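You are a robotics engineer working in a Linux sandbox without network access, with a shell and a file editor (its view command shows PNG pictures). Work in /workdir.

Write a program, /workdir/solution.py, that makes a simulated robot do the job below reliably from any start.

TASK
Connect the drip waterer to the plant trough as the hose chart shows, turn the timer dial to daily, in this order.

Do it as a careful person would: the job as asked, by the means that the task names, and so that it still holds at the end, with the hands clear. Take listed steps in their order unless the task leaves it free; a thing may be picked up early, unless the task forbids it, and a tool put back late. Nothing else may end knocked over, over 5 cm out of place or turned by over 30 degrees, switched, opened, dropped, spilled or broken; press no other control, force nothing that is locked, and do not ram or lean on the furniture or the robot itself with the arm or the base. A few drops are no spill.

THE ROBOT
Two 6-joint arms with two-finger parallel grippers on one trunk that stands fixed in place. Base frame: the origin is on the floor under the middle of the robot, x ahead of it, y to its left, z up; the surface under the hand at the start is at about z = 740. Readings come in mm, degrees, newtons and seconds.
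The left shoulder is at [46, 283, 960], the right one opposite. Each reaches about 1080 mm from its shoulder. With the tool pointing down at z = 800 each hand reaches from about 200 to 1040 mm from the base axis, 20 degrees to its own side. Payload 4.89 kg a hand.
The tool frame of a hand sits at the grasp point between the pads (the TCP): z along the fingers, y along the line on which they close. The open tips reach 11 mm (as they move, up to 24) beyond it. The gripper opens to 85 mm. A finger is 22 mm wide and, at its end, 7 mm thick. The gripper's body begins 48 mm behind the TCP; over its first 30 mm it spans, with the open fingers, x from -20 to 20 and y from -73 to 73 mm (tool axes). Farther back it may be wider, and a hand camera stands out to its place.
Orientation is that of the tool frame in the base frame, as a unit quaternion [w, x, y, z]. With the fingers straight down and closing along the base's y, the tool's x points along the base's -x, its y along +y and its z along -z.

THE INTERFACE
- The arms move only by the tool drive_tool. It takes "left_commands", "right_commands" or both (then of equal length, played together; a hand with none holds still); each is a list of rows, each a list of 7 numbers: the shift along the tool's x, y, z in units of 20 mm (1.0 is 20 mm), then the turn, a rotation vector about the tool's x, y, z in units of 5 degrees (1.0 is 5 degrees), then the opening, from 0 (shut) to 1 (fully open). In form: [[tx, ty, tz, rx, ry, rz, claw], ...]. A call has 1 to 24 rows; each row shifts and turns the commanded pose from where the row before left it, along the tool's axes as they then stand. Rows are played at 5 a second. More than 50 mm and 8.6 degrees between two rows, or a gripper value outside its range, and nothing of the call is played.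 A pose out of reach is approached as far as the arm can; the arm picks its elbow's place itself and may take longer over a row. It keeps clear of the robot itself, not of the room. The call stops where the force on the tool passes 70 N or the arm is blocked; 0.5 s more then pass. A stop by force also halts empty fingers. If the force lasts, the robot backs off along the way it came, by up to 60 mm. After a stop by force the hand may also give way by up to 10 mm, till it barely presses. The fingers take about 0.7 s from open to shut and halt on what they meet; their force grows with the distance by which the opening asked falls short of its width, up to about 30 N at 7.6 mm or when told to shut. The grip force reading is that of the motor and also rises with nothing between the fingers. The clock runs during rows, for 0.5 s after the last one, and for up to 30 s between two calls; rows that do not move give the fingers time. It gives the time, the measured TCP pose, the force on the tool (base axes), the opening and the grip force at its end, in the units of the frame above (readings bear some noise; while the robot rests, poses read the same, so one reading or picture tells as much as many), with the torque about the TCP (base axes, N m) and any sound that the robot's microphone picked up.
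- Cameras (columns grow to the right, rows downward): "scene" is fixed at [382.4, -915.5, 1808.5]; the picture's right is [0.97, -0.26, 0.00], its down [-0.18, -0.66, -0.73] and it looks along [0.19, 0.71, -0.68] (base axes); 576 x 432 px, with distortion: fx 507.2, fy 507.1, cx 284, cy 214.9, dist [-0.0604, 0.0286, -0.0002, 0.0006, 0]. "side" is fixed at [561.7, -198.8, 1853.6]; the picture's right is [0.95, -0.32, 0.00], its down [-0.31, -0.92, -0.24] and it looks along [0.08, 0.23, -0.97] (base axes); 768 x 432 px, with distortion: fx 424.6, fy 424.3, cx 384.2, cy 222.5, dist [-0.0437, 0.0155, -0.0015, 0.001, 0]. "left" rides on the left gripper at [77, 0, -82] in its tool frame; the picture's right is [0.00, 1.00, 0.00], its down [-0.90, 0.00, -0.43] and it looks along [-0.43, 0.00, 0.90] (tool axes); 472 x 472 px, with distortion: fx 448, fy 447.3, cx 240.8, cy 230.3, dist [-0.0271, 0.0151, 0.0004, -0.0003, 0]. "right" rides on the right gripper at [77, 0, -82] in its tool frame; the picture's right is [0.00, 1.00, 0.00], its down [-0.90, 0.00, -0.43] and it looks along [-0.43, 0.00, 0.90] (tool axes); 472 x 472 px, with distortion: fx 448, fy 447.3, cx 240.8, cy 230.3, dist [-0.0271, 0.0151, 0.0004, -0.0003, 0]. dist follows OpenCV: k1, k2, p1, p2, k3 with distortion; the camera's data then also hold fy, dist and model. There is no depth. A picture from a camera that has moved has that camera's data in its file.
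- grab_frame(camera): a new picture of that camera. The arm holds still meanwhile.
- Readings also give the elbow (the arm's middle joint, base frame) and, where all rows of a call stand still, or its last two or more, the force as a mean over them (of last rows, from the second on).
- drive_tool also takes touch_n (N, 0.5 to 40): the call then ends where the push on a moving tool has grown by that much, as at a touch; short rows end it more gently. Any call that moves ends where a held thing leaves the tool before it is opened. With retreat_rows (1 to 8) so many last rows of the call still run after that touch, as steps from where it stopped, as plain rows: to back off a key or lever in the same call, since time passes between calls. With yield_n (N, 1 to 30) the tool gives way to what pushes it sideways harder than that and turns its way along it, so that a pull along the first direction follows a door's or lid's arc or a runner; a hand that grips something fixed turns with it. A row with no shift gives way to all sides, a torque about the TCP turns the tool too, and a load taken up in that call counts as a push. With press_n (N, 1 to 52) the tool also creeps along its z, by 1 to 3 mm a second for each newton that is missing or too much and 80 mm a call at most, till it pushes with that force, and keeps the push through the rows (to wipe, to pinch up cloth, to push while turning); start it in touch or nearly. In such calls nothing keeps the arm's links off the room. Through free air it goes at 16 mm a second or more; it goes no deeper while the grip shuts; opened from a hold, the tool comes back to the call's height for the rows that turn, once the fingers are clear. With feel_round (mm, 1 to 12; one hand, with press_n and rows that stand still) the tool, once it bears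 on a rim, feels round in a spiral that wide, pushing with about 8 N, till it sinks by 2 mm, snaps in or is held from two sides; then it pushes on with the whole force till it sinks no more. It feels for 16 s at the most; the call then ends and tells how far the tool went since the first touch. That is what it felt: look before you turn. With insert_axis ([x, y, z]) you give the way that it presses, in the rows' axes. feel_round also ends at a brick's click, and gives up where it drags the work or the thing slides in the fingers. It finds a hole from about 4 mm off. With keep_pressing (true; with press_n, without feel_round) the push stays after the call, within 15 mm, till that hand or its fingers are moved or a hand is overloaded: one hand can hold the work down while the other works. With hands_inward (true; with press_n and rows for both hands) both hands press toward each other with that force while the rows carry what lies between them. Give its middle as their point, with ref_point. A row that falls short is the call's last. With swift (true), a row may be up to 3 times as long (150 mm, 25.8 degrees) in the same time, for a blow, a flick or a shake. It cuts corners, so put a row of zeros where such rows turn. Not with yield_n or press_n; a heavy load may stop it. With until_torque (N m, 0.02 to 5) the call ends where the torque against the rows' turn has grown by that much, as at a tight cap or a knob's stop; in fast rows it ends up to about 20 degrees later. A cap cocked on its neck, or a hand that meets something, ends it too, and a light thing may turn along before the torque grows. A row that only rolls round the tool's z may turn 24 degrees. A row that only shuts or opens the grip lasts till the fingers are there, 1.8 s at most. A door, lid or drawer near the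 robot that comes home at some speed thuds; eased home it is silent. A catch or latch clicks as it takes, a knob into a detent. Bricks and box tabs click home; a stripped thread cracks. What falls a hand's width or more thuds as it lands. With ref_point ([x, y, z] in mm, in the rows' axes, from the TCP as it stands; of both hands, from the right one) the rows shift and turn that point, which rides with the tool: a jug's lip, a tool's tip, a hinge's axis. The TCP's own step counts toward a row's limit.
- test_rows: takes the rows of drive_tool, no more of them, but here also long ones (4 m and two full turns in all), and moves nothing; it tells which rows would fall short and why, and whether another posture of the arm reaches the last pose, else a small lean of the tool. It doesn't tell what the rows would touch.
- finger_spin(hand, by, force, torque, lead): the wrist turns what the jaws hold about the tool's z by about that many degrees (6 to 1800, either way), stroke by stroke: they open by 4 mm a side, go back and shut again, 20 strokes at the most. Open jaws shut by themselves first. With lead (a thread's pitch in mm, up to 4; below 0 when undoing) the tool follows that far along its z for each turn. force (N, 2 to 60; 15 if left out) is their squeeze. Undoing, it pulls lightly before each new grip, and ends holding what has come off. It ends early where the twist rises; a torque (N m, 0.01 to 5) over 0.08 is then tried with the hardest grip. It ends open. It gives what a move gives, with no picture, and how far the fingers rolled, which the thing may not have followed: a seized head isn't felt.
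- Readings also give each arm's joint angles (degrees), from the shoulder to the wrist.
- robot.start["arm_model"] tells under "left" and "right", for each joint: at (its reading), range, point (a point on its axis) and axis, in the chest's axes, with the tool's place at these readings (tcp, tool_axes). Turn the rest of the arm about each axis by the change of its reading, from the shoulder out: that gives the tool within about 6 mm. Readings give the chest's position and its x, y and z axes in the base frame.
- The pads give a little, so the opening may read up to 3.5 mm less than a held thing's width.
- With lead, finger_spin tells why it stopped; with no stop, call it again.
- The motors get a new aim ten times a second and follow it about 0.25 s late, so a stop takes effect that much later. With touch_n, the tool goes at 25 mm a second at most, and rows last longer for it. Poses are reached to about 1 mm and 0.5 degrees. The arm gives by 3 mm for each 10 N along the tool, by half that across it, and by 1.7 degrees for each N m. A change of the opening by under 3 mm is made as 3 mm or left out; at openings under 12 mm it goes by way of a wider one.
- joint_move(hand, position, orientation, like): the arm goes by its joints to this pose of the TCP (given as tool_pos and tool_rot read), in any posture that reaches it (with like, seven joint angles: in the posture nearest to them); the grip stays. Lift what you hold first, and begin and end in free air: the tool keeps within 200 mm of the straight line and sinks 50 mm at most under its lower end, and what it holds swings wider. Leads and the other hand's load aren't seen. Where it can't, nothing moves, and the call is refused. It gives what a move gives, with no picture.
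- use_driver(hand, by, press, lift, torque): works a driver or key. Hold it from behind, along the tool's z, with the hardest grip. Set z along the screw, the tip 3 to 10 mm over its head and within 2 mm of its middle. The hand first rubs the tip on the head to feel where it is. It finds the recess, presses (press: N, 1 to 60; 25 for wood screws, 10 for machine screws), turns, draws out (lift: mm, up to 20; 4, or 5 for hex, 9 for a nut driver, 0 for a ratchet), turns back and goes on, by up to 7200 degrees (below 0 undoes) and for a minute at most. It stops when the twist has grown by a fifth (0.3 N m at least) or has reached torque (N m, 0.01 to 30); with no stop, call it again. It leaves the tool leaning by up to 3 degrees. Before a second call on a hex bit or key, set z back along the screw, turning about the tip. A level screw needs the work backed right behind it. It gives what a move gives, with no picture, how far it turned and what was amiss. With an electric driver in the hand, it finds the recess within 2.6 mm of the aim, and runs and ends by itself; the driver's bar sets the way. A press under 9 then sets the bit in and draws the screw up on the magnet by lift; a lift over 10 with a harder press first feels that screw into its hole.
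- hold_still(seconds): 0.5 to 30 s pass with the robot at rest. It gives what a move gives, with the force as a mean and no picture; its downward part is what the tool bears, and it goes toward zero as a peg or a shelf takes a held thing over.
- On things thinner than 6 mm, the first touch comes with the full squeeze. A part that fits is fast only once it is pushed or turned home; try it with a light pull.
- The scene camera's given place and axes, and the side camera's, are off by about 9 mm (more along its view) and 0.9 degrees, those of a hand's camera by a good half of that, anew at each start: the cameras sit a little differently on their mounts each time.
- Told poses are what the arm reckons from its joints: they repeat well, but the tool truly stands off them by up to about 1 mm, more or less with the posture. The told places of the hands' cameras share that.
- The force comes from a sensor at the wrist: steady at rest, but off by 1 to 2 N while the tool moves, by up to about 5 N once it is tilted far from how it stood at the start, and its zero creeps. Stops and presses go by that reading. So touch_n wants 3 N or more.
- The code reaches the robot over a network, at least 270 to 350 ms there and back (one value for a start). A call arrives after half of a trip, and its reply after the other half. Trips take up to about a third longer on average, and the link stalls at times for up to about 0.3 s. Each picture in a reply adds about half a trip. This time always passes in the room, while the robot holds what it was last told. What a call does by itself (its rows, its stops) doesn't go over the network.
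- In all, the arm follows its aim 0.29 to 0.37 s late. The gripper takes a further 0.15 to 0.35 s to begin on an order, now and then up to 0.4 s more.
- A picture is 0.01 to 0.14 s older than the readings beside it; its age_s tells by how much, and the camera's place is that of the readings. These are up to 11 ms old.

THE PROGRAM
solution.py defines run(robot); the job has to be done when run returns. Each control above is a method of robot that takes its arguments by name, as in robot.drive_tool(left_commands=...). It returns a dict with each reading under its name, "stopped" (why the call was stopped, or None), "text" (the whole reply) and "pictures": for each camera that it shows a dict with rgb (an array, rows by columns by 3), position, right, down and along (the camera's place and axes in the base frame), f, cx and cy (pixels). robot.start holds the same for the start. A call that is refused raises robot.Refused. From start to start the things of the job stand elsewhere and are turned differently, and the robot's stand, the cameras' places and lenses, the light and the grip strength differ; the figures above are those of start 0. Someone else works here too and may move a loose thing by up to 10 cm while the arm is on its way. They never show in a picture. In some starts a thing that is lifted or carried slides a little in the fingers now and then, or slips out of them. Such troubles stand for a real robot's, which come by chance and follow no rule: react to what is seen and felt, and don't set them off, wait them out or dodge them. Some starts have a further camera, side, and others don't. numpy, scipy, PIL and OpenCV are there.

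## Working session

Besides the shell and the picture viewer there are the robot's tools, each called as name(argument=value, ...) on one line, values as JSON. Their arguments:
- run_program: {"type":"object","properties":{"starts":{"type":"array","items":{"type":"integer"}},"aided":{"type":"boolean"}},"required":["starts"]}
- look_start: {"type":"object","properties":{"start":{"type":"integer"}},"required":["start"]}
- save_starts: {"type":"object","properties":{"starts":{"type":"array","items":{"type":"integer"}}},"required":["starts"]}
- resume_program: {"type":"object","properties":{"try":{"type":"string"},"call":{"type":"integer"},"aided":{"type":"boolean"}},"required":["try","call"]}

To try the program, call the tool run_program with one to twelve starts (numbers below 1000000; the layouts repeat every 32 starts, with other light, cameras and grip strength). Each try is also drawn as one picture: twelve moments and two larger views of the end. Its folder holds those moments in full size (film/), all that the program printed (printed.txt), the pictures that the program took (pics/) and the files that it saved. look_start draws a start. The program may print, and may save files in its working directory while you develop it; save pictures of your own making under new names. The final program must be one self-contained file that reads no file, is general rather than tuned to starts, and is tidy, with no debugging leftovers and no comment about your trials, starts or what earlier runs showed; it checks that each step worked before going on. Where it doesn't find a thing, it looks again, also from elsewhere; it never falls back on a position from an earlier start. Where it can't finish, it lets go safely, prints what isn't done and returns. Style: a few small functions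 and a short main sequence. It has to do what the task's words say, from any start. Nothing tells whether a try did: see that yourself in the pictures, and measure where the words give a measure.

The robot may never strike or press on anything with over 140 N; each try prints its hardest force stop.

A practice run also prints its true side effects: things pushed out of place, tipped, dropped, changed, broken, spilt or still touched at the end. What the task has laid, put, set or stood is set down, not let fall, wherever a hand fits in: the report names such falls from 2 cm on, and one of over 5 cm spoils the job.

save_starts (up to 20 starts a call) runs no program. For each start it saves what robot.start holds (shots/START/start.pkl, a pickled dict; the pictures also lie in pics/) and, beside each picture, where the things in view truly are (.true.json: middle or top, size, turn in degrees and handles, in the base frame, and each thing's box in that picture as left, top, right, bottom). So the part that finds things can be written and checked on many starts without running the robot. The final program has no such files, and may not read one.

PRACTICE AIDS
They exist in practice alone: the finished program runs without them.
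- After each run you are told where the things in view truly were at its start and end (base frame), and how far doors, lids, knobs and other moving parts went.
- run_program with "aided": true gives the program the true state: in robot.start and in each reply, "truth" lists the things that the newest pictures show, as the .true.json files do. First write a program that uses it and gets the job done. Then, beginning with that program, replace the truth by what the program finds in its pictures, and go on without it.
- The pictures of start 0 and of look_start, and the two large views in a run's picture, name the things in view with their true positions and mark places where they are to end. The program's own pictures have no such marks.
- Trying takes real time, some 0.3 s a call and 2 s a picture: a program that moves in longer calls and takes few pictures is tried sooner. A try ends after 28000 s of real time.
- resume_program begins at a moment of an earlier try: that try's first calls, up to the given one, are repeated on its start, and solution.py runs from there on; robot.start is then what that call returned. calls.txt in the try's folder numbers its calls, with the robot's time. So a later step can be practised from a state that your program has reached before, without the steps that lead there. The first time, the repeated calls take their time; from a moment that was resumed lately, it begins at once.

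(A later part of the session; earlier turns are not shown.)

```bash
cd /workdir && wc -l main.py && sed -n 1,420p main.py
```

```text
1255 main.py
"""Connects the drip waterer to the plant trough as the hose chart shows, then sets the timer to daily.

Lengths are in mm and angles in degrees. A hand's pose is [x, y, z, heading, tilt, roll]: the point between
its finger tips, the level direction it faces (its camera trails behind), how far the fingers point that
way and how far the hand leans to its right. Hands and things on the bench have the axes ahead, left and up.
"""
import itertools
from collections import Counter
from dataclasses import dataclass, field

import cv2
import numpy as np
from scipy.optimize import least_squares, minimize
from scipy.spatial import cKDTree
from scipy.spatial.transform import Rotation

CHART = {"yellow": ("LOW", "IVY"), "red": ("MID", "FERN"), "blue": ("HIGH", "MOSS")}
PORTS = {"LOW": 62.0, "MID": 0.0, "HIGH": -62.0, "FERN": 95.0, "MOSS": 0.0, "IVY": -95.0}  # left of the middle
PAINTS = {"red": (-1, 9, 0.40), "yellow": (51, 12, 0.42), "blue": (222, 12, 0.38),
          "green": (139, 15, 0.22), "clay": (17, 7, 0.30)}  # hue, its tolerance, least saturation

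BENCH = 740.0
PORT_HEIGHT = 38.0
DIAL = np.array([42.0, 24.0, 149.0])  # top of the dial's bar, from the foot of the waterer's face
RADIUS = 7.5  # of a connector's body
NOSE_TIP, BODY_FRONT = 25.5, 12.5  # ahead of a connector's middle
HOSE_RADIUS = 3.2
TIP = 24.0  # finger tips beyond the TCP
WIDE, NARROW = 85.0, 25.0  # openings for looking and for reaching down
FINGERS = 18.0  # room that the two fingers take beside the opening
CARRY = BENCH + 51.0  # tips pass over plugged connectors
SAFE = BENCH + 185.0  # tips pass over the waterer and the plants
EDGE = 275.0  # about so far before the devices the bench ends
UP = np.array([0.0, 0.0, 1.0])


class Trouble(Exception):
    """A step did not work out."""


MISHAPS = (Trouble, ValueError, IndexError, cv2.error)  # a fit can also fail on a poor picture


# ---------------------------------------------------------------- geometry

def axes_of(heading):
    return Rotation.from_euler("z", heading, degrees=True).as_matrix()


def pose_at(point, heading, tilt=0.0, roll=0.0):
    return np.r_[point, heading, tilt, roll]


def hand_axes(pose):
    return Rotation.from_euler("ZX", pose[[3, 5]], degrees=True).as_matrix()


def tool_axes(poses):
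    return Rotation.from_euler("ZXY", poses[..., [3, 5, 4]] * [1, 1, -1] + [0, 0, 180], degrees=True).as_matrix()


def wrist_of(pose):
    return pose[:3] - 266 * tool_axes(pose)[:, 2]


def bearing(vector):
    return np.degrees(np.arctan2(vector[1], vector[0]))


def wrap(angle, about=0.0, period=360.0):
    return (angle - about + period / 2) % period - period / 2 + about


def shifted(pose, ahead=0.0, left=0.0, up=0.0):
    return np.r_[pose[:3] + hand_axes(pose) @ [ahead, left, up], pose[3:]]


def displaced(pose, shift, turn=0.0):
    """The pose, moved over the bench and turned about the upright."""
    return pose + np.r_[shift[:2], 0, turn, 0, 0]


def at_height(pose, z):
    return np.r_[pose[:2], z, pose[3:]]


def steps_along(path, stride, swing):
    """The poses after the first of a path, cut into steps of at most this length and turn."""
    steps = []
    for a, b in zip(path, path[1:]):
        count = int(np.ceil(max(np.linalg.norm((b - a)[:3]) / stride, np.linalg.norm((b - a)[3:]) / swing, 1)))
        steps += list(np.linspace(a, b, count + 1)[1:])
    return np.array(steps)


def corners(box):
    return np.array(list(itertools.product(*box)), float)


def box_distance(points, box):
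    box = np.asarray(box, float)
    beyond = np.maximum(box[:, 0] - points, points - box[:, 1])
    return np.linalg.norm(np.maximum(beyond, 0), axis=-1) + np.minimum(beyond.max(-1), 0)


def prism(*sections):
    """Corners of an eight-sided bar along the first axis, from (place, half width) pairs."""
    angles = np.radians(np.arange(22.5, 360, 45))
    ring = np.c_[np.zeros(8), np.cos(angles), np.sin(angles)] / np.cos(angles[0])
    return np.vstack([ring * half + [place, 0, 0] for place, half in sections])


def connector_edges():
    """Rows of points on the edges of a connector that show from above and behind."""
    rings = prism((NOSE_TIP, 2.75), (BODY_FRONT, RADIUS), (-11.5, RADIUS), (-13.5, 5.6), (-23.5, 3.9)).reshape(-1, 8, 3)
    ends = [(ring[i], ring[i + 1]) for ring in rings for i in range(3)] + list(zip(rings[1, :4], rings[2, :4]))
    return np.array([np.linspace(a, b, 11)[2:-2] for a, b in ends])


def gripper_shell():
    """Points on the half opened gripper and its camera, from the finger tips, in tool axes."""
    pad = 19.0
    profiles = [[(11, pad + 7, 0), (11, pad + 14, -7), (11, pad + 14, -36), (15, pad + 31, -44), (12, 69, -92),
                 (12, 69, -104), (27, 30, -126), (27, 30, -230)],
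                [(11, pad, 0), (18, 20, -62), (20, 20, -104), (38, 0, -126), (38, 0, -230)]]
    shell = [np.linspace(a, b, 6) * [x, y, 1] for line in profiles for a, b in zip(line, line[1:])
             for x in (1, -1) for y in (1, -1)]
    return np.vstack(shell + [corners([(-56, -44), (-16, 16), (-150, -108)]),
                              corners([(66, 88, 100), (-17, 17), (-140, -110)])])


CONNECTOR = (prism((-14.5, 6.0), (-13.0, RADIUS), (BODY_FRONT, RADIUS)), prism((-24.5, 3.6), (-14.0, 4.4)))
EDGES, SHELL = connector_edges(), gripper_shell()


@dataclass
class Device:
    """The waterer or the trough. Its origin is the foot of the middle of the face with the ports."""
    name: str
    paint: str
    painted: list  # boxes whose outline shows the paint
    solids: list  # boxes to keep clear of
    ports: dict  # hose colour: port name
    place: np.ndarray = None  # x, y, heading
    outward: float = 1.0  # 1 if it stands left of the other device, else -1
    clicked: set = field(default_factory=set)
    tries: Counter = field(default_factory=Counter)  # per hose colour
    misses: Counter = field(default_factory=Counter)  # failed tries in a row
    failed: dict = field(default_factory=lambda: {colour: [] for colour in CHART})  # grasps since the last shift

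    def world(self, points, place=None):
        x, y, heading = self.place if place is None else place
        return np.asarray(points, float) @ axes_of(heading).T + [x, y, BENCH]

    def local(self, points):
        return (points - self.world([0, 0, 0])) @ axes_of(self.place[2])

    def port(self, colour, out=0.0, place=None):
        return self.world([-out, PORTS[self.ports[colour]], PORT_HEIGHT], place)

    def distance(self, points):
        plugs = [[(-60, 0), PORTS[self.ports[colour]] + np.array([-8, 8]), (0, 46)] for colour in self.clicked]
        local = self.local(points)
        return np.min([box_distance(local, box) for box in self.solids + plugs], axis=0)


def make_devices():
    waterer = Device("waterer", "green", [[(2, 108), (-98, 98), (130, 131)]],
                     [[(0, 110), (-100, 100), (-50, 130)], [(21, 63), (3, 45), (0, 150)]],
                     {colour: names[0] for colour, names in CHART.items()})
    trough = Device("trough", "clay", [[(3, 113), (-150, 150), (0, 85)], [(0, 116), (-153, 153), (85, 95)]],
                    [[(-3, 113), (-153, 153), (-50, 96)], [(12, 113), (-150, 150), (0, 140)],
                     [(28, 113), (-150, 150), (0, 151)]],
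                    {colour: names[1] for colour, names in CHART.items()})
    return waterer, trough


def other_than(device, devices):
    return next(other for other in devices if other is not device)


def bench_heading(devices):
    """The way from the robot's side of the bench to the devices."""
    first, second = (device.place[:2] for device in devices)
    return wrap(bearing(first - second) + 90, bearing(first + second), 180.0)


def depth(points, devices):
    """How far the points lie before the line through the devices' faces."""
    return (devices[0].place[:2] - points[..., :2]) @ axes_of(bench_heading(devices))[:2, 0]


def clearance(poses, devices):
    """The least distance of the gripper from the devices over these poses."""
    poses = np.atleast_2d(poses)
    points = (tool_axes(poses) @ SHELL.T).transpose(0, 2, 1) + poses[:, None, :3]
    return min(device.distance(points).min() for device in devices)


def finger_room(pose, obstacles, span=NARROW + FINGERS, gap=0.0):
    """The distance of the nearest obstacle point from the patch of bench that the fingers span, less a gap."""
    local = np.abs((obstacles - pose[:3]) @ axes_of(pose[3]))[:, :2]
    return box_distance(local, [(-12, 12), ((gap or -span) / 2, span / 2)]).min(initial=100.0)


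# ---------------------------------------------------------------- seeing

class View:
    """A picture with its camera, corrected by the camera's error on its mount."""

    def __init__(self, picture, mount=np.zeros(6), opening=None):
        self.picture, self.opening = picture, opening
        told = np.array([picture["right"], picture["down"], picture["along"]], float)
        self.place = np.asarray(picture["position"], float) + mount[:3] @ told
        self.axes = Rotation.from_rotvec(mount[3:], degrees=True).as_matrix() @ told
        self.focal = np.array([picture["f"], picture.get("fy", picture["f"])], float)
        self.centre = np.array([picture["cx"], picture["cy"]], float)
        self.distortion = np.asarray(picture.get("dist", np.zeros(5)), float)
        self.hsv = None

    def project(self, points):
        seen = (np.asarray(points, float) - self.place) @ self.axes.T
        x, y = np.moveaxis(np.clip(seen[..., :2] / np.maximum(seen[..., 2:], 1.0), -4, 4), -1, 0)
        k1, k2, p1, p2, k3 = self.distortion
        r2 = np.minimum(x * x + y * y, 1.5)
        scale = 1 + r2 * (k1 + r2 * (k2 + r2 * k3))
        return np.stack([x * scale + 2 * p1 * x * y + p2 * (r2 + 2 * x * x),
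                         y * scale + 2 * p2 * x * y + p1 * (r2 + 2 * y * y)], -1) * self.focal + self.centre

    def cast(self, pixels, z):
        """Where the pixels' rays meet the level plane at this height."""
        flat = (np.asarray(pixels, float).reshape(-1, 1, 2) - self.centre) / self.focal
        if not len(flat):
            return np.zeros((0, 3))
        flat = cv2.undistortPoints(flat, np.eye(3), self.distortion).reshape(-1, 2)
        rays = np.c_[flat, np.ones(len(flat))] @ self.axes
        return self.place + rays * ((z - self.place[2]) / np.minimum(rays[:, 2:], -1e-3))

    def mask(self, paint, saturation=None):
        """Pixels of this paint, after balancing the light on the picture's grey parts."""
        if self.hsv is None:
            rgb = cv2.GaussianBlur(self.picture["rgb"].astype(np.float32), (0, 0), 0.6) + 1
            top = rgb.max(2)
            grey = rgb[(np.ptp(rgb, axis=2) < 0.27 * top) & (top > 60) & (top < 250)]
            cast = 3 * np.median(grey / grey.sum(1, keepdims=True), axis=0) if len(grey) else np.ones(3)
            self.hsv = cv2.cvtColor((rgb / cast / 255).astype(np.float32), cv2.COLOR_RGB2HSV)
        hue, tolerance, least = PAINTS[paint]
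        return ((np.abs(wrap(self.hsv[..., 0] - hue)) < tolerance) & (self.hsv[..., 1] > (saturation or least))
                & (self.hsv[..., 2] > 0.1)).astype(np.uint8)

    def shows(self, pixels, margin=3):
        """Which pixels lie within the picture and off the hand's own fingers."""
        column, row = np.moveaxis(np.asarray(pixels, float), -1, 0)
        rows, columns = self.picture["rgb"].shape[:2]
        inside = (np.minimum(column, row) >= margin) & (column < columns - margin) & (row < rows - margin)
        if self.opening is None:
            return inside
        gap = 3.3 * self.opening / 2 - 25 + np.maximum(row - 400, 0) * 0.5 * (self.opening > 60)
        return inside & ((row < (285 if self.opening > 60 else 255)) | (np.abs(column - self.centre[0]) < gap))

    def covered(self, points):
        """The mask of the convex outline of these points."""
        mask = np.zeros(self.picture["rgb"].shape[:2], np.uint8)
        return cv2.fillConvexPoly(mask, cv2.convexHull(np.round(self.project(points)).astype(np.int32)), 1)

    def fill(self, paint, points):
        """The share of the outline of these points that shows the paint, if only palely."""
        covered = self.covered(points)
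        return (self.mask(paint, 0.3) & covered).sum() / max(covered.sum(), 1)

    def sample(self, points):
        """The brightness at a grid of points."""
        pixels = self.project(points).astype(np.float32)
        return cv2.remap(self.picture["rgb"].astype(np.float32).mean(2), pixels, None, cv2.INTER_LINEAR)


def beyond_outline(pixels, vertices):
    """The pixels' signed distance from the convex outline of the vertices."""
    hull = vertices[cv2.convexHull(vertices.astype(np.float32), returnPoints=False).ravel()]
    edges = np.roll(hull, -1, axis=0) - hull
    normals = edges[:, ::-1] * [1, -1] / np.maximum(np.linalg.norm(edges, axis=1, keepdims=True), 1e-9)
    return (pixels @ normals.T - (hull * normals).sum(1)).max(1)


def fit_outline(view, edge, solids, start, spread):
    """Fits the outline of solids(values) to a mask's edge pixels, gently held to the start by the spread.

    Where the view may be cut off, the pixels only have to lie within the outline.
    Returns the values and which of the pixels agree with them."""
    floor = np.where(view.shows(edge), -np.inf, 0)

    def misfit(values):
        return np.maximum(np.min([beyond_outline(edge, view.project(s)) for s in solids(values)], axis=0) + 0.5, floor)

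    def residuals(change, scale):
        error = misfit(start + change * spread)
        return np.r_[np.sign(error) * scale * np.sqrt(np.log1p((error / scale) ** 2)) / 2, change]

    change = np.zeros(len(start))
    for scale in (8.0, 1.2):
        change = least_squares(residuals, change, args=(scale,), max_nfev=40, xtol=1e-4, ftol=1e-4).x
    return start + change * spread, np.abs(misfit(start + change * spread)) < 2.5


def blobs(mask, least):
    """The edge pixels of the mask's blobs of at least this area, the largest first."""
    contours = cv2.findContours(mask, cv2.RETR_EXTERNAL, cv2.CHAIN_APPROX_NONE)[0]
    contours = sorted((c for c in contours if cv2.contourArea(c) >= least), key=cv2.contourArea, reverse=True)
    return [contour[:, 0].astype(float) for contour in contours]


def paint_blobs(view, device):
    return blobs(cv2.morphologyEx(view.mask(device.paint), cv2.MORPH_OPEN, np.ones((2, 2), np.uint8)), 60)


def footprint(view, edge, device):
    """The middle and the area of a blob, taken to lie at the height of the device's paint."""
    z = BENCH + np.mean([box[2] for box in device.painted])
    moments = cv2.moments(cv2.convexHull(view.cast(edge, z)[:, :2].astype(np.float32)))
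    area = max(moments["m00"], 1e-6)
    return np.array([moments["m10"], moments["m01"]]) / area, area


def likely_spots(views, device):
    """Places within reach where the pictures show the device's paint, the best match in size first."""
    size = np.prod(np.ptp(device.painted[-1], axis=1)[:2]) * (1 + np.ptp(np.array(device.painted)[:, 2]) / 200)
    spots = [footprint(view, edge, device) for view in views for edge in paint_blobs(view, device)]
    spots = [(abs(np.log(area / size)), spot) for spot, area in spots if spot[0] > 300 and np.hypot(*spot) < 1200]
    return [spot for misfit, spot in sorted(spots, key=lambda item: item[0]) if misfit < 2]


def locate_device(view, device):
    """Updates the device's place from its outline; false where the picture does not bear it out."""
    edges = paint_blobs(view, device)
    if not edges:
        return False
    edge = edges[0][beyond_outline(edges[0], edges[0]) > -1.5]
    if view.shows(edge).sum() < 150:
        return False
    shape = np.vstack([corners(box) for box in device.painted])
    middle = footprint(view, edges[0], device)[0]
    headings = device.place[2] + np.array([0, -35, 35])
    for start in [device.place] + [np.r_[middle - 55 * axes_of(h)[:2, 0], h] for h in headings]:
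        place, agree = fit_outline(view, edge, lambda p: [device.world(shape + p[3] * UP, p[:3])], np.r_[start, 0],
                                   np.array([30.0, 30.0, 15.0, 1.0]))
        if agree[view.shows(edge)].mean() > 0.7:
            print('   locate', device.name, place.round(1), 'moved', (place[:3] - device.place).round(1), round(agree.mean(), 2), len(edge))  #D
            device.place = place[:3]
            return True
    print('   locate FAILED', device.name, round(agree.mean(), 2))  #D
    return False


def find_hole(view, device, colour, reach):
    """The pixel of a port's open hole within reach of its expected place, or None."""
    grain, half = 0.4, 14
    span = np.arange(-half - int(reach / grain), half + int(reach / grain) + 1) * grain
    face = np.stack(np.meshgrid(span, span), -1) @ axes_of(device.place[2])[:, 1:].T + device.port(colour)
    patch = view.sample(face)
    radius = np.hypot(*np.mgrid[-half:half + 1, -half:half + 1]) * grain
    match = cv2.matchTemplate(patch, np.clip((radius - 3.0) / 1.5, 0, 1).astype(np.float32), cv2.TM_CCOEFF_NORMED)
    row, column = np.unravel_index(np.argmax(match), match.shape)
    found = patch[row:row + 2 * half + 1, column:column + 2 * half + 1]
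    dark, light = found[radius < 2].mean(), np.median(found[(radius > 5) & (radius < 6.5)])
    print('   hole', device.ports[colour], round(float(match.max()), 2), round(float(dark / max(light, 1)), 2), span[[column + half, row + half]].round(1))  #D
    points = face[row:row + 2 * half + 1, column:column + 2 * half + 1]
    if match.max() < 0.7 or dark >= 0.65 * light or found.min() <= 0:
        return None
    weight = np.clip(0.75 * light + 0.25 * dark - found, 0, 0.5 * (light - dark)) * (radius < 5.2)
    return view.project((points * weight[..., None]).sum((0, 1)) / weight.sum())


def bench_mask(view, colour, devices):
    """Pixels of a hose's colour that lie on the bench before or beside the devices, not on the chart."""
    mask = view.mask(colour)
    for device in devices:
        mask &= 1 - view.covered(device.world(np.vstack([corners(box) for box in device.solids]).clip([-9, -999, 0])))
    behind = depth(view.cast(np.c_[columns, rows], BENCH), devices) < -130
    mask[rows[behind], columns[behind]] = 0
    return mask


def hose_points(view, mask):
    rows, columns = np.nonzero(cv2.morphologyEx(mask, cv2.MORPH_OPEN, np.ones((2, 2), np.uint8)))
    return view.cast(np.c_[columns, rows], BENCH + HOSE_RADIUS)


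def connector_solids(middle, heading, pitch=0.0):
    axes = Rotation.from_euler("ZY", [heading, -pitch], degrees=True).as_matrix()
    return [solid @ axes.T + middle for solid in CONNECTOR]


def connector_edge(view, mask, middle, heading, slack):
    """The mask's edge pixels round a connector's body."""
    edge = np.vstack([np.zeros((0, 2))] + blobs(mask, 20))
    body = view.project(connector_solids(middle, heading)[0])
    return edge[beyond_outline(edge, body) < slack * view.focal[0] / np.linalg.norm(middle - view.place)]


def find_connectors(view, mask):
    """Connectors that lie on the bench, as (x, y, heading of the nose): thick ends of the hose."""
    z = BENCH + RADIUS
    points = view.cast(np.c_[columns, rows], z)
    thickness = np.zeros(mask.shape, np.float32)
    thickness[rows, columns] = (points - view.place) @ view.axes[2] / view.focal[0]
    thickness *= cv2.distanceTransform(mask, cv2.DIST_L2, cv2.DIST_MASK_PRECISE) - 0.5
    found = []
    for core in blobs((thickness > 5.2).astype(np.uint8), 0):
        core = view.cast(core, z)
        middle = core.mean(0)
        distance = np.linalg.norm(points - middle, axis=1)
        tail = points[(distance > 21) & (distance < 32)]
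        if len(tail) < 10 or np.linalg.norm(core - middle, axis=1).max() > 17:
            continue
        start = np.r_[middle[:2], bearing(middle - tail.mean(0))]
        edge = connector_edge(view, mask, middle, start[2], 6.0)
        if len(edge) < 20:
            continue
```

```bash
cd /workdir && sed -n 420,860p main.py
```

```text
            continue
        place, agree = fit_outline(view, edge, lambda p: connector_solids([*p[:2], z], p[2]), start,
                                   np.array([5.0, 5.0, 20.0]))
        body = connector_solids([*place[:2], z], place[2])[0]
        filled = mask[view.covered(body) > 0].mean() if view.shows(view.project(body), 0).all() else 0
        print('   connector', place.round(1), round(agree.mean(), 2), round(float(filled), 2))  #D
        if agree.mean() > 0.65 and filled > 0.75:
            found.append((agree.mean() * filled, place))
    places = [place for _, place in sorted(found, key=lambda item: -item[0])]
    return [place for rank, place in enumerate(places) if all(np.hypot(*(place - p)[:2]) > 35 for p in places[:rank])]


def held_connector(view, pose, colour, expected):
    """How a connector sits in the fingers: its middle ahead, left and up of the tips, and its pitch.

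    It is fitted by the contrast across its edges, as its glossy sides mirror the colours round it."""
    image = cv2.GaussianBlur(np.sqrt(view.picture["rgb"].astype(np.float32)), (0, 0), 0.6)
    weights = np.r_[[0.5] * 3, [1.5] * 3, np.ones(len(EDGES) - 6)]  # the port's hole can pass for the nose

    def fit(seats):
        seats = np.atleast_2d(seats)
        pitched = Rotation.from_euler("y", -seats[:, 3:], degrees=True).as_matrix()
        points = np.einsum("sij,epj->sepi", pitched, EDGES) + seats[:, None, None, :3]
        pixels = view.project(points @ hand_axes(pose).T + pose[:3])
        across = (pixels[:, :, -1:] - pixels[:, :, :1])[..., ::-1] * [1, -1]
        across /= np.linalg.norm(across, axis=-1, keepdims=True)
        sides = [cv2.remap(image, side.reshape(len(seats), -1, 2).astype(np.float32), None, cv2.INTER_LINEAR)
                 for side in (pixels + across, pixels - across)]
        contrast = np.linalg.norm((sides[0] - sides[1]).reshape(*pixels.shape[:3], 3).mean(2), axis=-1)
        return np.average(np.log1p(contrast), 1, weights) - (((seats - expected) / [25, 15, 10, 55]) ** 2).sum(1)

    grid = corners([np.arange(-8, 8, 0.25), np.arange(-3, 3.5, 0.5), [0], np.arange(-18, 19, 2)]) + expected
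    start = grid[np.argmax(fit(grid))]
    simplex = start + np.vstack([np.zeros(4), np.diag([0.3, 0.3, 0.3, 1.0])])
    best = minimize(lambda seat: -fit(seat)[0], start, method="Nelder-Mead", options={"initial_simplex": simplex})
    body = connector_solids(shifted(pose, *best.x[:3])[:3], pose[3], best.x[3])[0]
    print('   held', colour, 'expected', expected.round(1), 'seat', best.x.round(1), round(-best.fun, 2), round(float(np.median(fit(grid))), 2), view.fill(colour, body).round(2))  #D
    if view.fill(colour, body) < 0.45 or -best.fun < 0.4:
        raise Trouble(f"the {colour} connector does not sit straight in the fingers")
    return best.x


def in_port(view, device, colour):
    """Whether the hose's connector shows at its port; where that is out of sight, whether it has clicked."""
    body = connector_solids(device.port(colour, BODY_FRONT + 2), device.place[2])[0]
    print('   in_port', colour, view.shows(view.project(body)).all(), view.fill(colour, body).round(2))  #D
    return view.fill(colour, body) > 0.5 or (colour in device.clicked and not view.shows(view.project(body)).all())


def dial_setting(view, waterer):
    """The dial's middle, and how far its red mark is turned clockwise from OFF."""
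    top = waterer.world(DIAL)
    near = view.covered(top + prism((0, 27))[:, [1, 2, 0]])
    marks = blobs(view.mask("red") & near, 30)
    if not marks:
        raise Trouble("the dial's mark is not in sight")
    middle, sides, angle = cv2.minAreaRect(view.cast(marks[0], top[2])[:, :2].astype(np.float32))
    pointing = wrap(angle + 90 * (sides[1] > sides[0]), bearing(middle - top[:2]), 180.0)
    print('   dial', (np.r_[middle, top[2]] - top) @ axes_of(pointing), sides, wrap(waterer.place[2] + 90 - pointing))  #D
    return top, wrap(waterer.place[2] + 90 - pointing)


# ---------------------------------------------------------------- moving

class Hand:
    """One arm with its gripper and camera."""

    def __init__(self, robot, side):
        self.robot, self.side, self.reading = robot, side, robot.start
        self.base = (np.array(robot.start["arm_model"][side]["point"][0]) + robot.start["chest position"])[:2]
        self.mount = np.zeros(6)
        self.opening, self.heading = WIDE, 0.0
        self.origin = None  # where it took what it holds
        self.idle = False  # its camera could not be calibrated

    def __getitem__(self, name):
        return np.array(self.reading[f"{self.side}_{name}"], float)

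    def axes(self):
        return Rotation.from_quat(np.roll(self["tool_rot"], -1)).as_matrix()

    def pose(self):
        heading, roll, pitch = Rotation.from_matrix(self.axes()).as_euler("ZXY", degrees=True)
        return pose_at(self["tool_pos"] + TIP * self.axes()[:, 2], wrap(heading, self.heading), wrap(180 - pitch), roll)

    def rows(self, steps):
        place, axes, rows = self["tool_pos"], self.axes(), []
        for step, turned in zip(steps, tool_axes(steps)):
            tcp = step[:3] - TIP * turned[:, 2]
            turn = Rotation.from_matrix(axes.T @ turned).as_rotvec(degrees=True)
            rows.append([*((tcp - place) @ axes / 20).tolist(), *(turn / 5).tolist(), self.opening / WIDE])
            place, axes = tcp, turned
        return rows

    def still(self, count):
        return [[0.0] * 6 + [self.opening / WIDE]] * count

    def drive(self, rows, **options):
        """Plays the rows; returns why they were stopped, or None."""
        for first in range(0, len(rows), 24):
            self.reading = self.robot.drive_tool(**{f"{self.side}_commands": rows[first:first + 24]}, **options)
            extra = [l for l in self.reading['text'].split('\n') if not l.startswith(('left_', 'right_', 'left j', 'right j', 'clock', 'chest', 'stops so'))]  #D
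            if extra and ('changed by as much' not in str(extra) or 5 < options.get('touch_n', 0) < 12) and extra != ['heard: snap']: print('      ', self.reading['clock'], self.side, self.pose().round(1), self['wrist_force'], str(extra)[:150])  #D
            if self.reading["stopped"]:
                break
        self.heading = wrap(self.pose()[3], self.heading)
        return self.reading["stopped"]

    def move(self, *path, stride=40.0, swing=7.0, **options):
        """Goes through the poses in straight lines."""
        steps = steps_along([self.pose(), *path], stride, swing)
        for part in np.array_split(steps, int(np.ceil(len(steps) / 24))):
            rows, self.heading = self.rows(part), part[len(part) // 2, 3]
            stopped = self.drive(rows, **options)
            if stopped:
                raise Trouble(stopped)
        miss = np.abs(self.pose() - path[-1])
        if miss[:3].max() > 6 or miss[3:].max() > 4:
            raise Trouble(f"the {self.side} hand fell short")

    def way_to(self, pose):
        """The way to a pose over the top of all that stands on the bench, and round the arm's own base."""
        rise, above = (at_height(end, max(end[2], SAFE)) for end in (self.pose(), pose))
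        between = np.linspace(rise, above, 2 + min(int(np.hypot(*(above - rise)[:2]) / 100), 4))[1:-1]
        return [rise, *map(self.within_reach, between), above, pose]

    def go(self, pose):
        """Takes the way over the top, and comes down warily."""
        self.move(*self.way_to(pose)[:-1])
        if pose[2] < SAFE:
            self.move(pose, stride=8.0, touch_n=8)

    def reaches(self, *path):
        """Whether the arm can follow the path with a little reach to spare."""
        path = [path[0], *(displaced(pose, 0.015 * (pose[:2] - self.base)) for pose in path[1:])]
        steps = steps_along([self.pose(), *path], 900.0, 60.0)
        reply = self.robot.test_rows(**{f"{self.side}_commands": self.rows(steps)})
        if f"{self.side} hand would fall short" in reply: print('   test', self.side, np.round(path[-1]), reply['text'].split('(')[1][:70])  #D
        return f"{self.side} hand would fall short" not in reply

    def grip(self, opening):
        self.opening = opening
        self.drive(self.still(2))
        return self["grip_width"]

    def holds(self):
        return self.opening == 0 and self["grip_width"] > 2

    def sink(self, pose):
        """Sinks to the pose, slowly at the end, unless it touches something first; returns the height it got to."""
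        near = shifted(pose, up=8)
        steps = [steps_along([self.pose(), near], 4.0, 7.0), steps_along([near, pose], 1.0, 7.0)]
        self.drive(self.rows(np.vstack(steps)), touch_n=4)
        return self.pose()[2]

    def look(self):
        return View(self.robot.grab_frame(camera=self.side)["pictures"][self.side], self.mount, self.opening)

    def strain(self, point):
        """How far a point lies from where this arm works best."""
        return abs(np.hypot(*(point[:2] - self.base)) - 580)

    def folded(self, pose):
        """Whether, low over the bench, the wrist would come too near to the robot's body."""
        return np.hypot(*(wrist_of(pose)[:2] - self.base)) < 280

    def within_reach(self, pose):
        """The pose, drawn to where the arm is neither stretched out nor folded up."""
        wrist = wrist_of(pose)
        offset = wrist[:2] - self.base
        most = 90 + np.sqrt(max(790 ** 2 - (wrist[2] - 960) ** 2, 0))
        return displaced(pose, offset * (np.clip(np.hypot(*offset), 330, most) / np.hypot(*offset) - 1))

    def make_way(self, point):
        """Waits high up near its own base, swung outward as far as it takes to be clear of the point."""
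        for angle in np.sign(self.base[1]) * np.array([10, 40, 70]):
            pose = shifted(pose_at([*self.base, BENCH + 420], angle), 340)
            if np.hypot(*(pose[:2] - point[:2])) > 520:
                break
        if np.linalg.norm((self.pose() - pose)[:3]) > 20:
            self.go(pose)


def hands_for(hands, point):
    return sorted((hand for hand in hands if not hand.idle), key=lambda hand: hand.strain(point))


def clear_for(hand, hands, point):
    for other in hands:
        if other is not hand:
            other.make_way(point)


def look_down(hands, point, heading, tilt=-10.0, height=460.0):
    """A picture from straight above the point by the hand that is best placed, or None if none gets there."""
    pose = pose_at([*point[:2], BENCH + height], heading, tilt)
    pose[:3] += tool_axes(pose) @ [-77, 0, 82 + TIP]
    for hand in hands_for(hands, pose):
        clear_for(hand, hands, pose)
        if hand.reaches(*hand.way_to(hand.within_reach(pose))):
            hand.opening = WIDE
            hand.go(hand.within_reach(pose))
            return hand.look()
    return None


# ---------------------------------------------------------------- finding the things

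def search_device(hands, device, spots, heading):
    """Looks at the likely spots, then over the whole bench, till the device is found."""
    sweep = [np.array([x, y]) for x in (650.0, 850.0) for y in (250.0, -100.0, -450.0, -750.0)]
    spots = spots[:3] + sweep
    for _ in range(16):
        if not spots:
            break
        ahead = axes_of(heading)[:2, 0]
        spot = spots.pop(0)
        view = look_down(hands, spot - 190 * ahead, heading)
        if view is None:
            continue
        device.place = np.r_[spot - 55 * ahead, heading]
        if locate_device(view, device):
            return
        spots = [seen for seen in likely_spots([view], device)[:1] if np.hypot(*(seen - spot)) > 50] + spots
    raise Trouble(f"the {device.name} was not found")


def relocate(hands, view, device, devices):
    """Updates the device's place from the picture; if it is not there, searches for it and breaks off the step."""
    if view is None or not locate_device(view, device):
        spots = likely_spots([view], device)[:1] if view else []
        search_device(hands, device, spots + [device.world([55, 0, 0])[:2]], bench_heading(devices))
        raise Trouble(f"the {device.name} was not where it had been")


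def find_devices(robot, hands, devices):
    views = [View(picture) for picture in robot.start["pictures"].values()]
    spots = [likely_spots(views, device) for device in devices]
    heading = 0.0
    if all(spots):
        first, second = (found[0] for found in spots)
        heading = wrap(bearing(first - second) + 90, bearing(first + second), 180.0)
    for device, found in zip(devices, spots):
        search_device(hands, device, found, heading)
    for device in devices:
        device.outward = -np.sign(device.local(other_than(device, devices).world([0, 0, 0]))[1])


def calibrate(hand, hands, device, devices):
    """Finds how the hand's camera sits on its mount, from several pictures of a device's ports."""
    clear_for(hand, hands, device.place)
    sightings = []
    for turn, out, height, tilt in ((0, 130, 260, 5), (30, 85, 185, 15), (-30, 85, 185, 15), (0, 60, 80, 20)):
        pose = shifted(pose_at(device.world([0, 0, height]), device.place[2] + turn, tilt), -out)
        if clearance(pose, devices) > 25 and hand.reaches(*hand.way_to(pose)):
            hand.go(pose)
            view = hand.look()
            holes = {colour: find_hole(view, device, colour, 20.0) for colour in CHART}
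            sightings += [(view.picture, colour, pixel) for colour, pixel in holes.items() if pixel is not None]
    if len(sightings) < 6:
        raise Trouble(f"the ports of the {device.name} were not seen")

    def residuals(values):
        errors = [View(picture, values[:6]).project(device.port(colour, place=values[6:])) - pixel
                  for picture, colour, pixel in sightings]
        return np.r_[np.ravel(errors) / 0.5, values[:3] / [4, 4, 8], values[3:6] / 0.4]

    fit = least_squares(residuals, np.r_[np.zeros(6), device.place], loss="soft_l1", f_scale=2.0)
    print('CALIB', hand.side, fit.x.round(2), 'was', device.place.round(1), len(sightings), 'rms', np.sqrt(np.mean(fit.fun[:-6] ** 2)).round(2) / 2)  #D
    hand.mount, device.place = fit.x[:6], fit.x[6:]


def prepare(hand, hands, devices):
    """Calibrates a hand at the device on its side. If that fails for one hand, the other works alone."""
    device = max(devices, key=lambda device: device.place[1] * hand.base[1])
    for _ in range(2):
        try:
            return calibrate(hand, hands, device, devices)
        except MISHAPS as trouble:
            print(f"Looking again: {trouble}.")
            search_device(hands, device, [device.world([55, 0, 0])[:2]], bench_heading(devices))
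    hand.idle = True
    if all(other.idle for other in hands):
        raise Trouble("neither hand's camera could be calibrated")


@dataclass
class Hose:
    points: np.ndarray = field(default_factory=lambda: np.zeros((0, 3)))
    end: np.ndarray = None  # x, y and heading of its loose connector on the side in question
    in_port: bool = False


def loose_end(view, mask, colour, device, devices):
    """The connector in the picture that belongs into this device, or None."""
    other = other_than(device, devices)
    ends = find_connectors(view, mask)
    if colour in other.clicked:
        plugged = view.cast(view.project(other.port(colour, BODY_FRONT)), BENCH + RADIUS)[0]
        ends = [end for end in ends if np.hypot(*(end - plugged)[:2]) > 30]
    else:
        ends = [end for end in ends if np.hypot(*(end - device.place)[:2]) < np.hypot(*(end - other.place)[:2]) + 150]
    return min(ends, key=lambda end: np.hypot(*(end - device.place)[:2]), default=None)


def look_before(hands, device, devices, out, aside, turn, tilt):
    """A picture from above the bench before the device, or None."""
    heading = bench_heading(devices)
    point = device.world([0, 0, 0]) + axes_of(heading) @ [-out, aside * device.outward, 0]
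    return look_down(hands, point, heading + turn * device.outward, tilt)


def survey(hands, device, devices):
    """Looks at the device and the hoses before it, from more places while loose ends are missing."""
    view = look_before(hands, device, devices, 160, 40, 0, -10)
    relocate(hands, view, device, devices)
    hoses = {colour: Hose(in_port=in_port(view, device, colour)) for colour in CHART}
    device.clicked = {colour for colour in device.clicked if hoses[colour].in_port}
    loose = [colour for colour in CHART if not hoses[colour].in_port]
    for elsewhere in (None, (130, 90, 90, -5), (230, -80, 0, -15)):
        view = look_before(hands, device, devices, *elsewhere) if elsewhere else view
        for colour, hose in hoses.items() if view else ():
            mask = bench_mask(view, colour, devices)
            hose.points = np.vstack([hose.points, hose_points(view, mask)])
            if colour in loose and hose.end is None:
                hose.end = loose_end(view, mask, colour, device, devices)
        seen = [hoses[colour].end is not None for colour in loose]
        if all(seen) or (elsewhere and any(seen)):
            break
    return hoses


def other_hoses(hoses, colour):
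    """The points of the other hoses, with their connectors' dark noses."""
    others = [hose for name, hose in hoses.items() if name != colour]
    noses = [prism((19, 3), (NOSE_TIP, 3)) @ axes_of(hose.end[2]).T + [*hose.end[:2], BENCH]
             for hose in others if hose.end is not None]
    return np.vstack([hose.points for hose in others] + noses)


# ---------------------------------------------------------------- picking up and carrying

def grasp_pose(place, tilt, about):
    """The pose in which the lowest corner of the fingers meets the bench beside a thing at (x, y, heading)."""
    return pose_at([*place[:2], BENCH + 11 * abs(np.sin(np.radians(tilt)))], wrap(place[2], about), tilt)


def connector_grasp(end, tilt, about):
    return shifted(grasp_pose(end, tilt, about), -3.5)


def look_closely(hand, pose, colour, devices, opening=NARROW):
    """Hovers over a grasp; returns the picture, the mask of this hose and the points of the others."""
    hand.opening = opening
    hand.go(shifted(pose, up=75))
    view = hand.look()
    others = np.vstack([hose_points(view, bench_mask(view, name, devices)) for name in CHART if name != colour])
    return view, bench_mask(view, colour, devices), others


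def close_on(hand, least):
    """Shuts the fingers on a connector or a hose, which has to be at least this thick."""
    hand.origin = hand.pose()
    held = hand.grip(0.0)
    print('   held width', held)  #D
    if not least - 3.5 < held < 2 * RADIUS + 2:
        hand.grip(NARROW + 5)
        raise Trouble("the grasp missed")


def pinch(hand, grasp, least):
    """Feels for the bench, and takes what lies on it between the fingers."""
    hand.move(shifted(grasp, up=17), stride=15.0)
    touched = hand.sink(shifted(grasp, up=-4))
    print('   pinch: touched', round(touched - grasp[2], 1))  #D
    if touched > grasp[2] + 3.5:
        raise Trouble("the fingers came down on something")
    if touched < grasp[2] - 3.3 and least < RADIUS:  # no bench here: the hose droops over its edge
        hand.sink(shifted(grasp, up=-25))
    else:
        hand.move(at_height(grasp, max(touched, grasp[2] - 1) + 1.5))
    close_on(hand, least)


def low_path(hand, start, goal, devices):
    """A way at carrying height that keeps the hand and a held connector clear of the devices, or None."""
    def gap(pose):
        nose = shifted(pose, NOSE_TIP + 3, up=12)[:3]
        return min(clearance(pose, devices), *(device.distance(nose) for device in devices))

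    start, goal = (at_height(end, CARRY + 0.25 * abs(end[5])) for end in (start, goal))
    least = min(12.0, gap(start) - 1, gap(goal) - 1)
    bench = axes_of(bench_heading(devices))[:2, :2]
    lasts = (0, 0), (-40, 0), (-30, 35), (-30, -35), (-70, 50), (-70, -50)
    for last, first in itertools.product(lasts, (0, -30, 30, -60, -110)):
        path = [start, displaced(start, bench @ [first, 0]), displaced(goal, bench @ last), goal]
        if all(not hand.folded(step) and gap(step) > least for step in steps_along(path, 15.0, 8.0)):
            return path
    return None


def carry(hand, goal, devices):
    """Carries a hose low over the others to above the goal, and stops where it snags."""
    path = low_path(hand, hand.pose(), goal, devices)
    if path is None:
        raise Trouble("there is no clear way for the hose")
    hand.move(*path, stride=12.0, swing=5.0, touch_n=9)


def set_down(hand):
    """Sets down what the hand holds, and lifts the open fingers."""
    pose = hand.pose()
    if hand.holds() and pose[2] > BENCH + 10:
        hand.sink(at_height(pose, grasp_pose(pose, pose[4], 0)[2] + 1.5))
    if hand.opening == 0:
        hand.grip(NARROW)
    hand.move(hand.way_to(hand.pose())[0], stride=25.0)


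def put_back(hand, devices):
    """Carries what the hand holds back to where it was taken."""
    if hand.holds() and np.hypot(*(hand.pose() - hand.origin)[:2]) > 5:
        carry(hand, hand.origin, devices)


def let_go(hands, devices):
    """Frees both hands safely, as far as that can be done."""
    for hand in hands:
        for step in (lambda: put_back(hand, devices), lambda: set_down(hand)):
            try:
                step()
            except (Trouble, hand.robot.Refused) as trouble:
                print(f"While letting go: {trouble}.")


# ---------------------------------------------------------------- plugging

def before_port(device, colour, out, tilt, roll):
    return pose_at(device.port(colour, out), device.place[2], tilt, roll)
```

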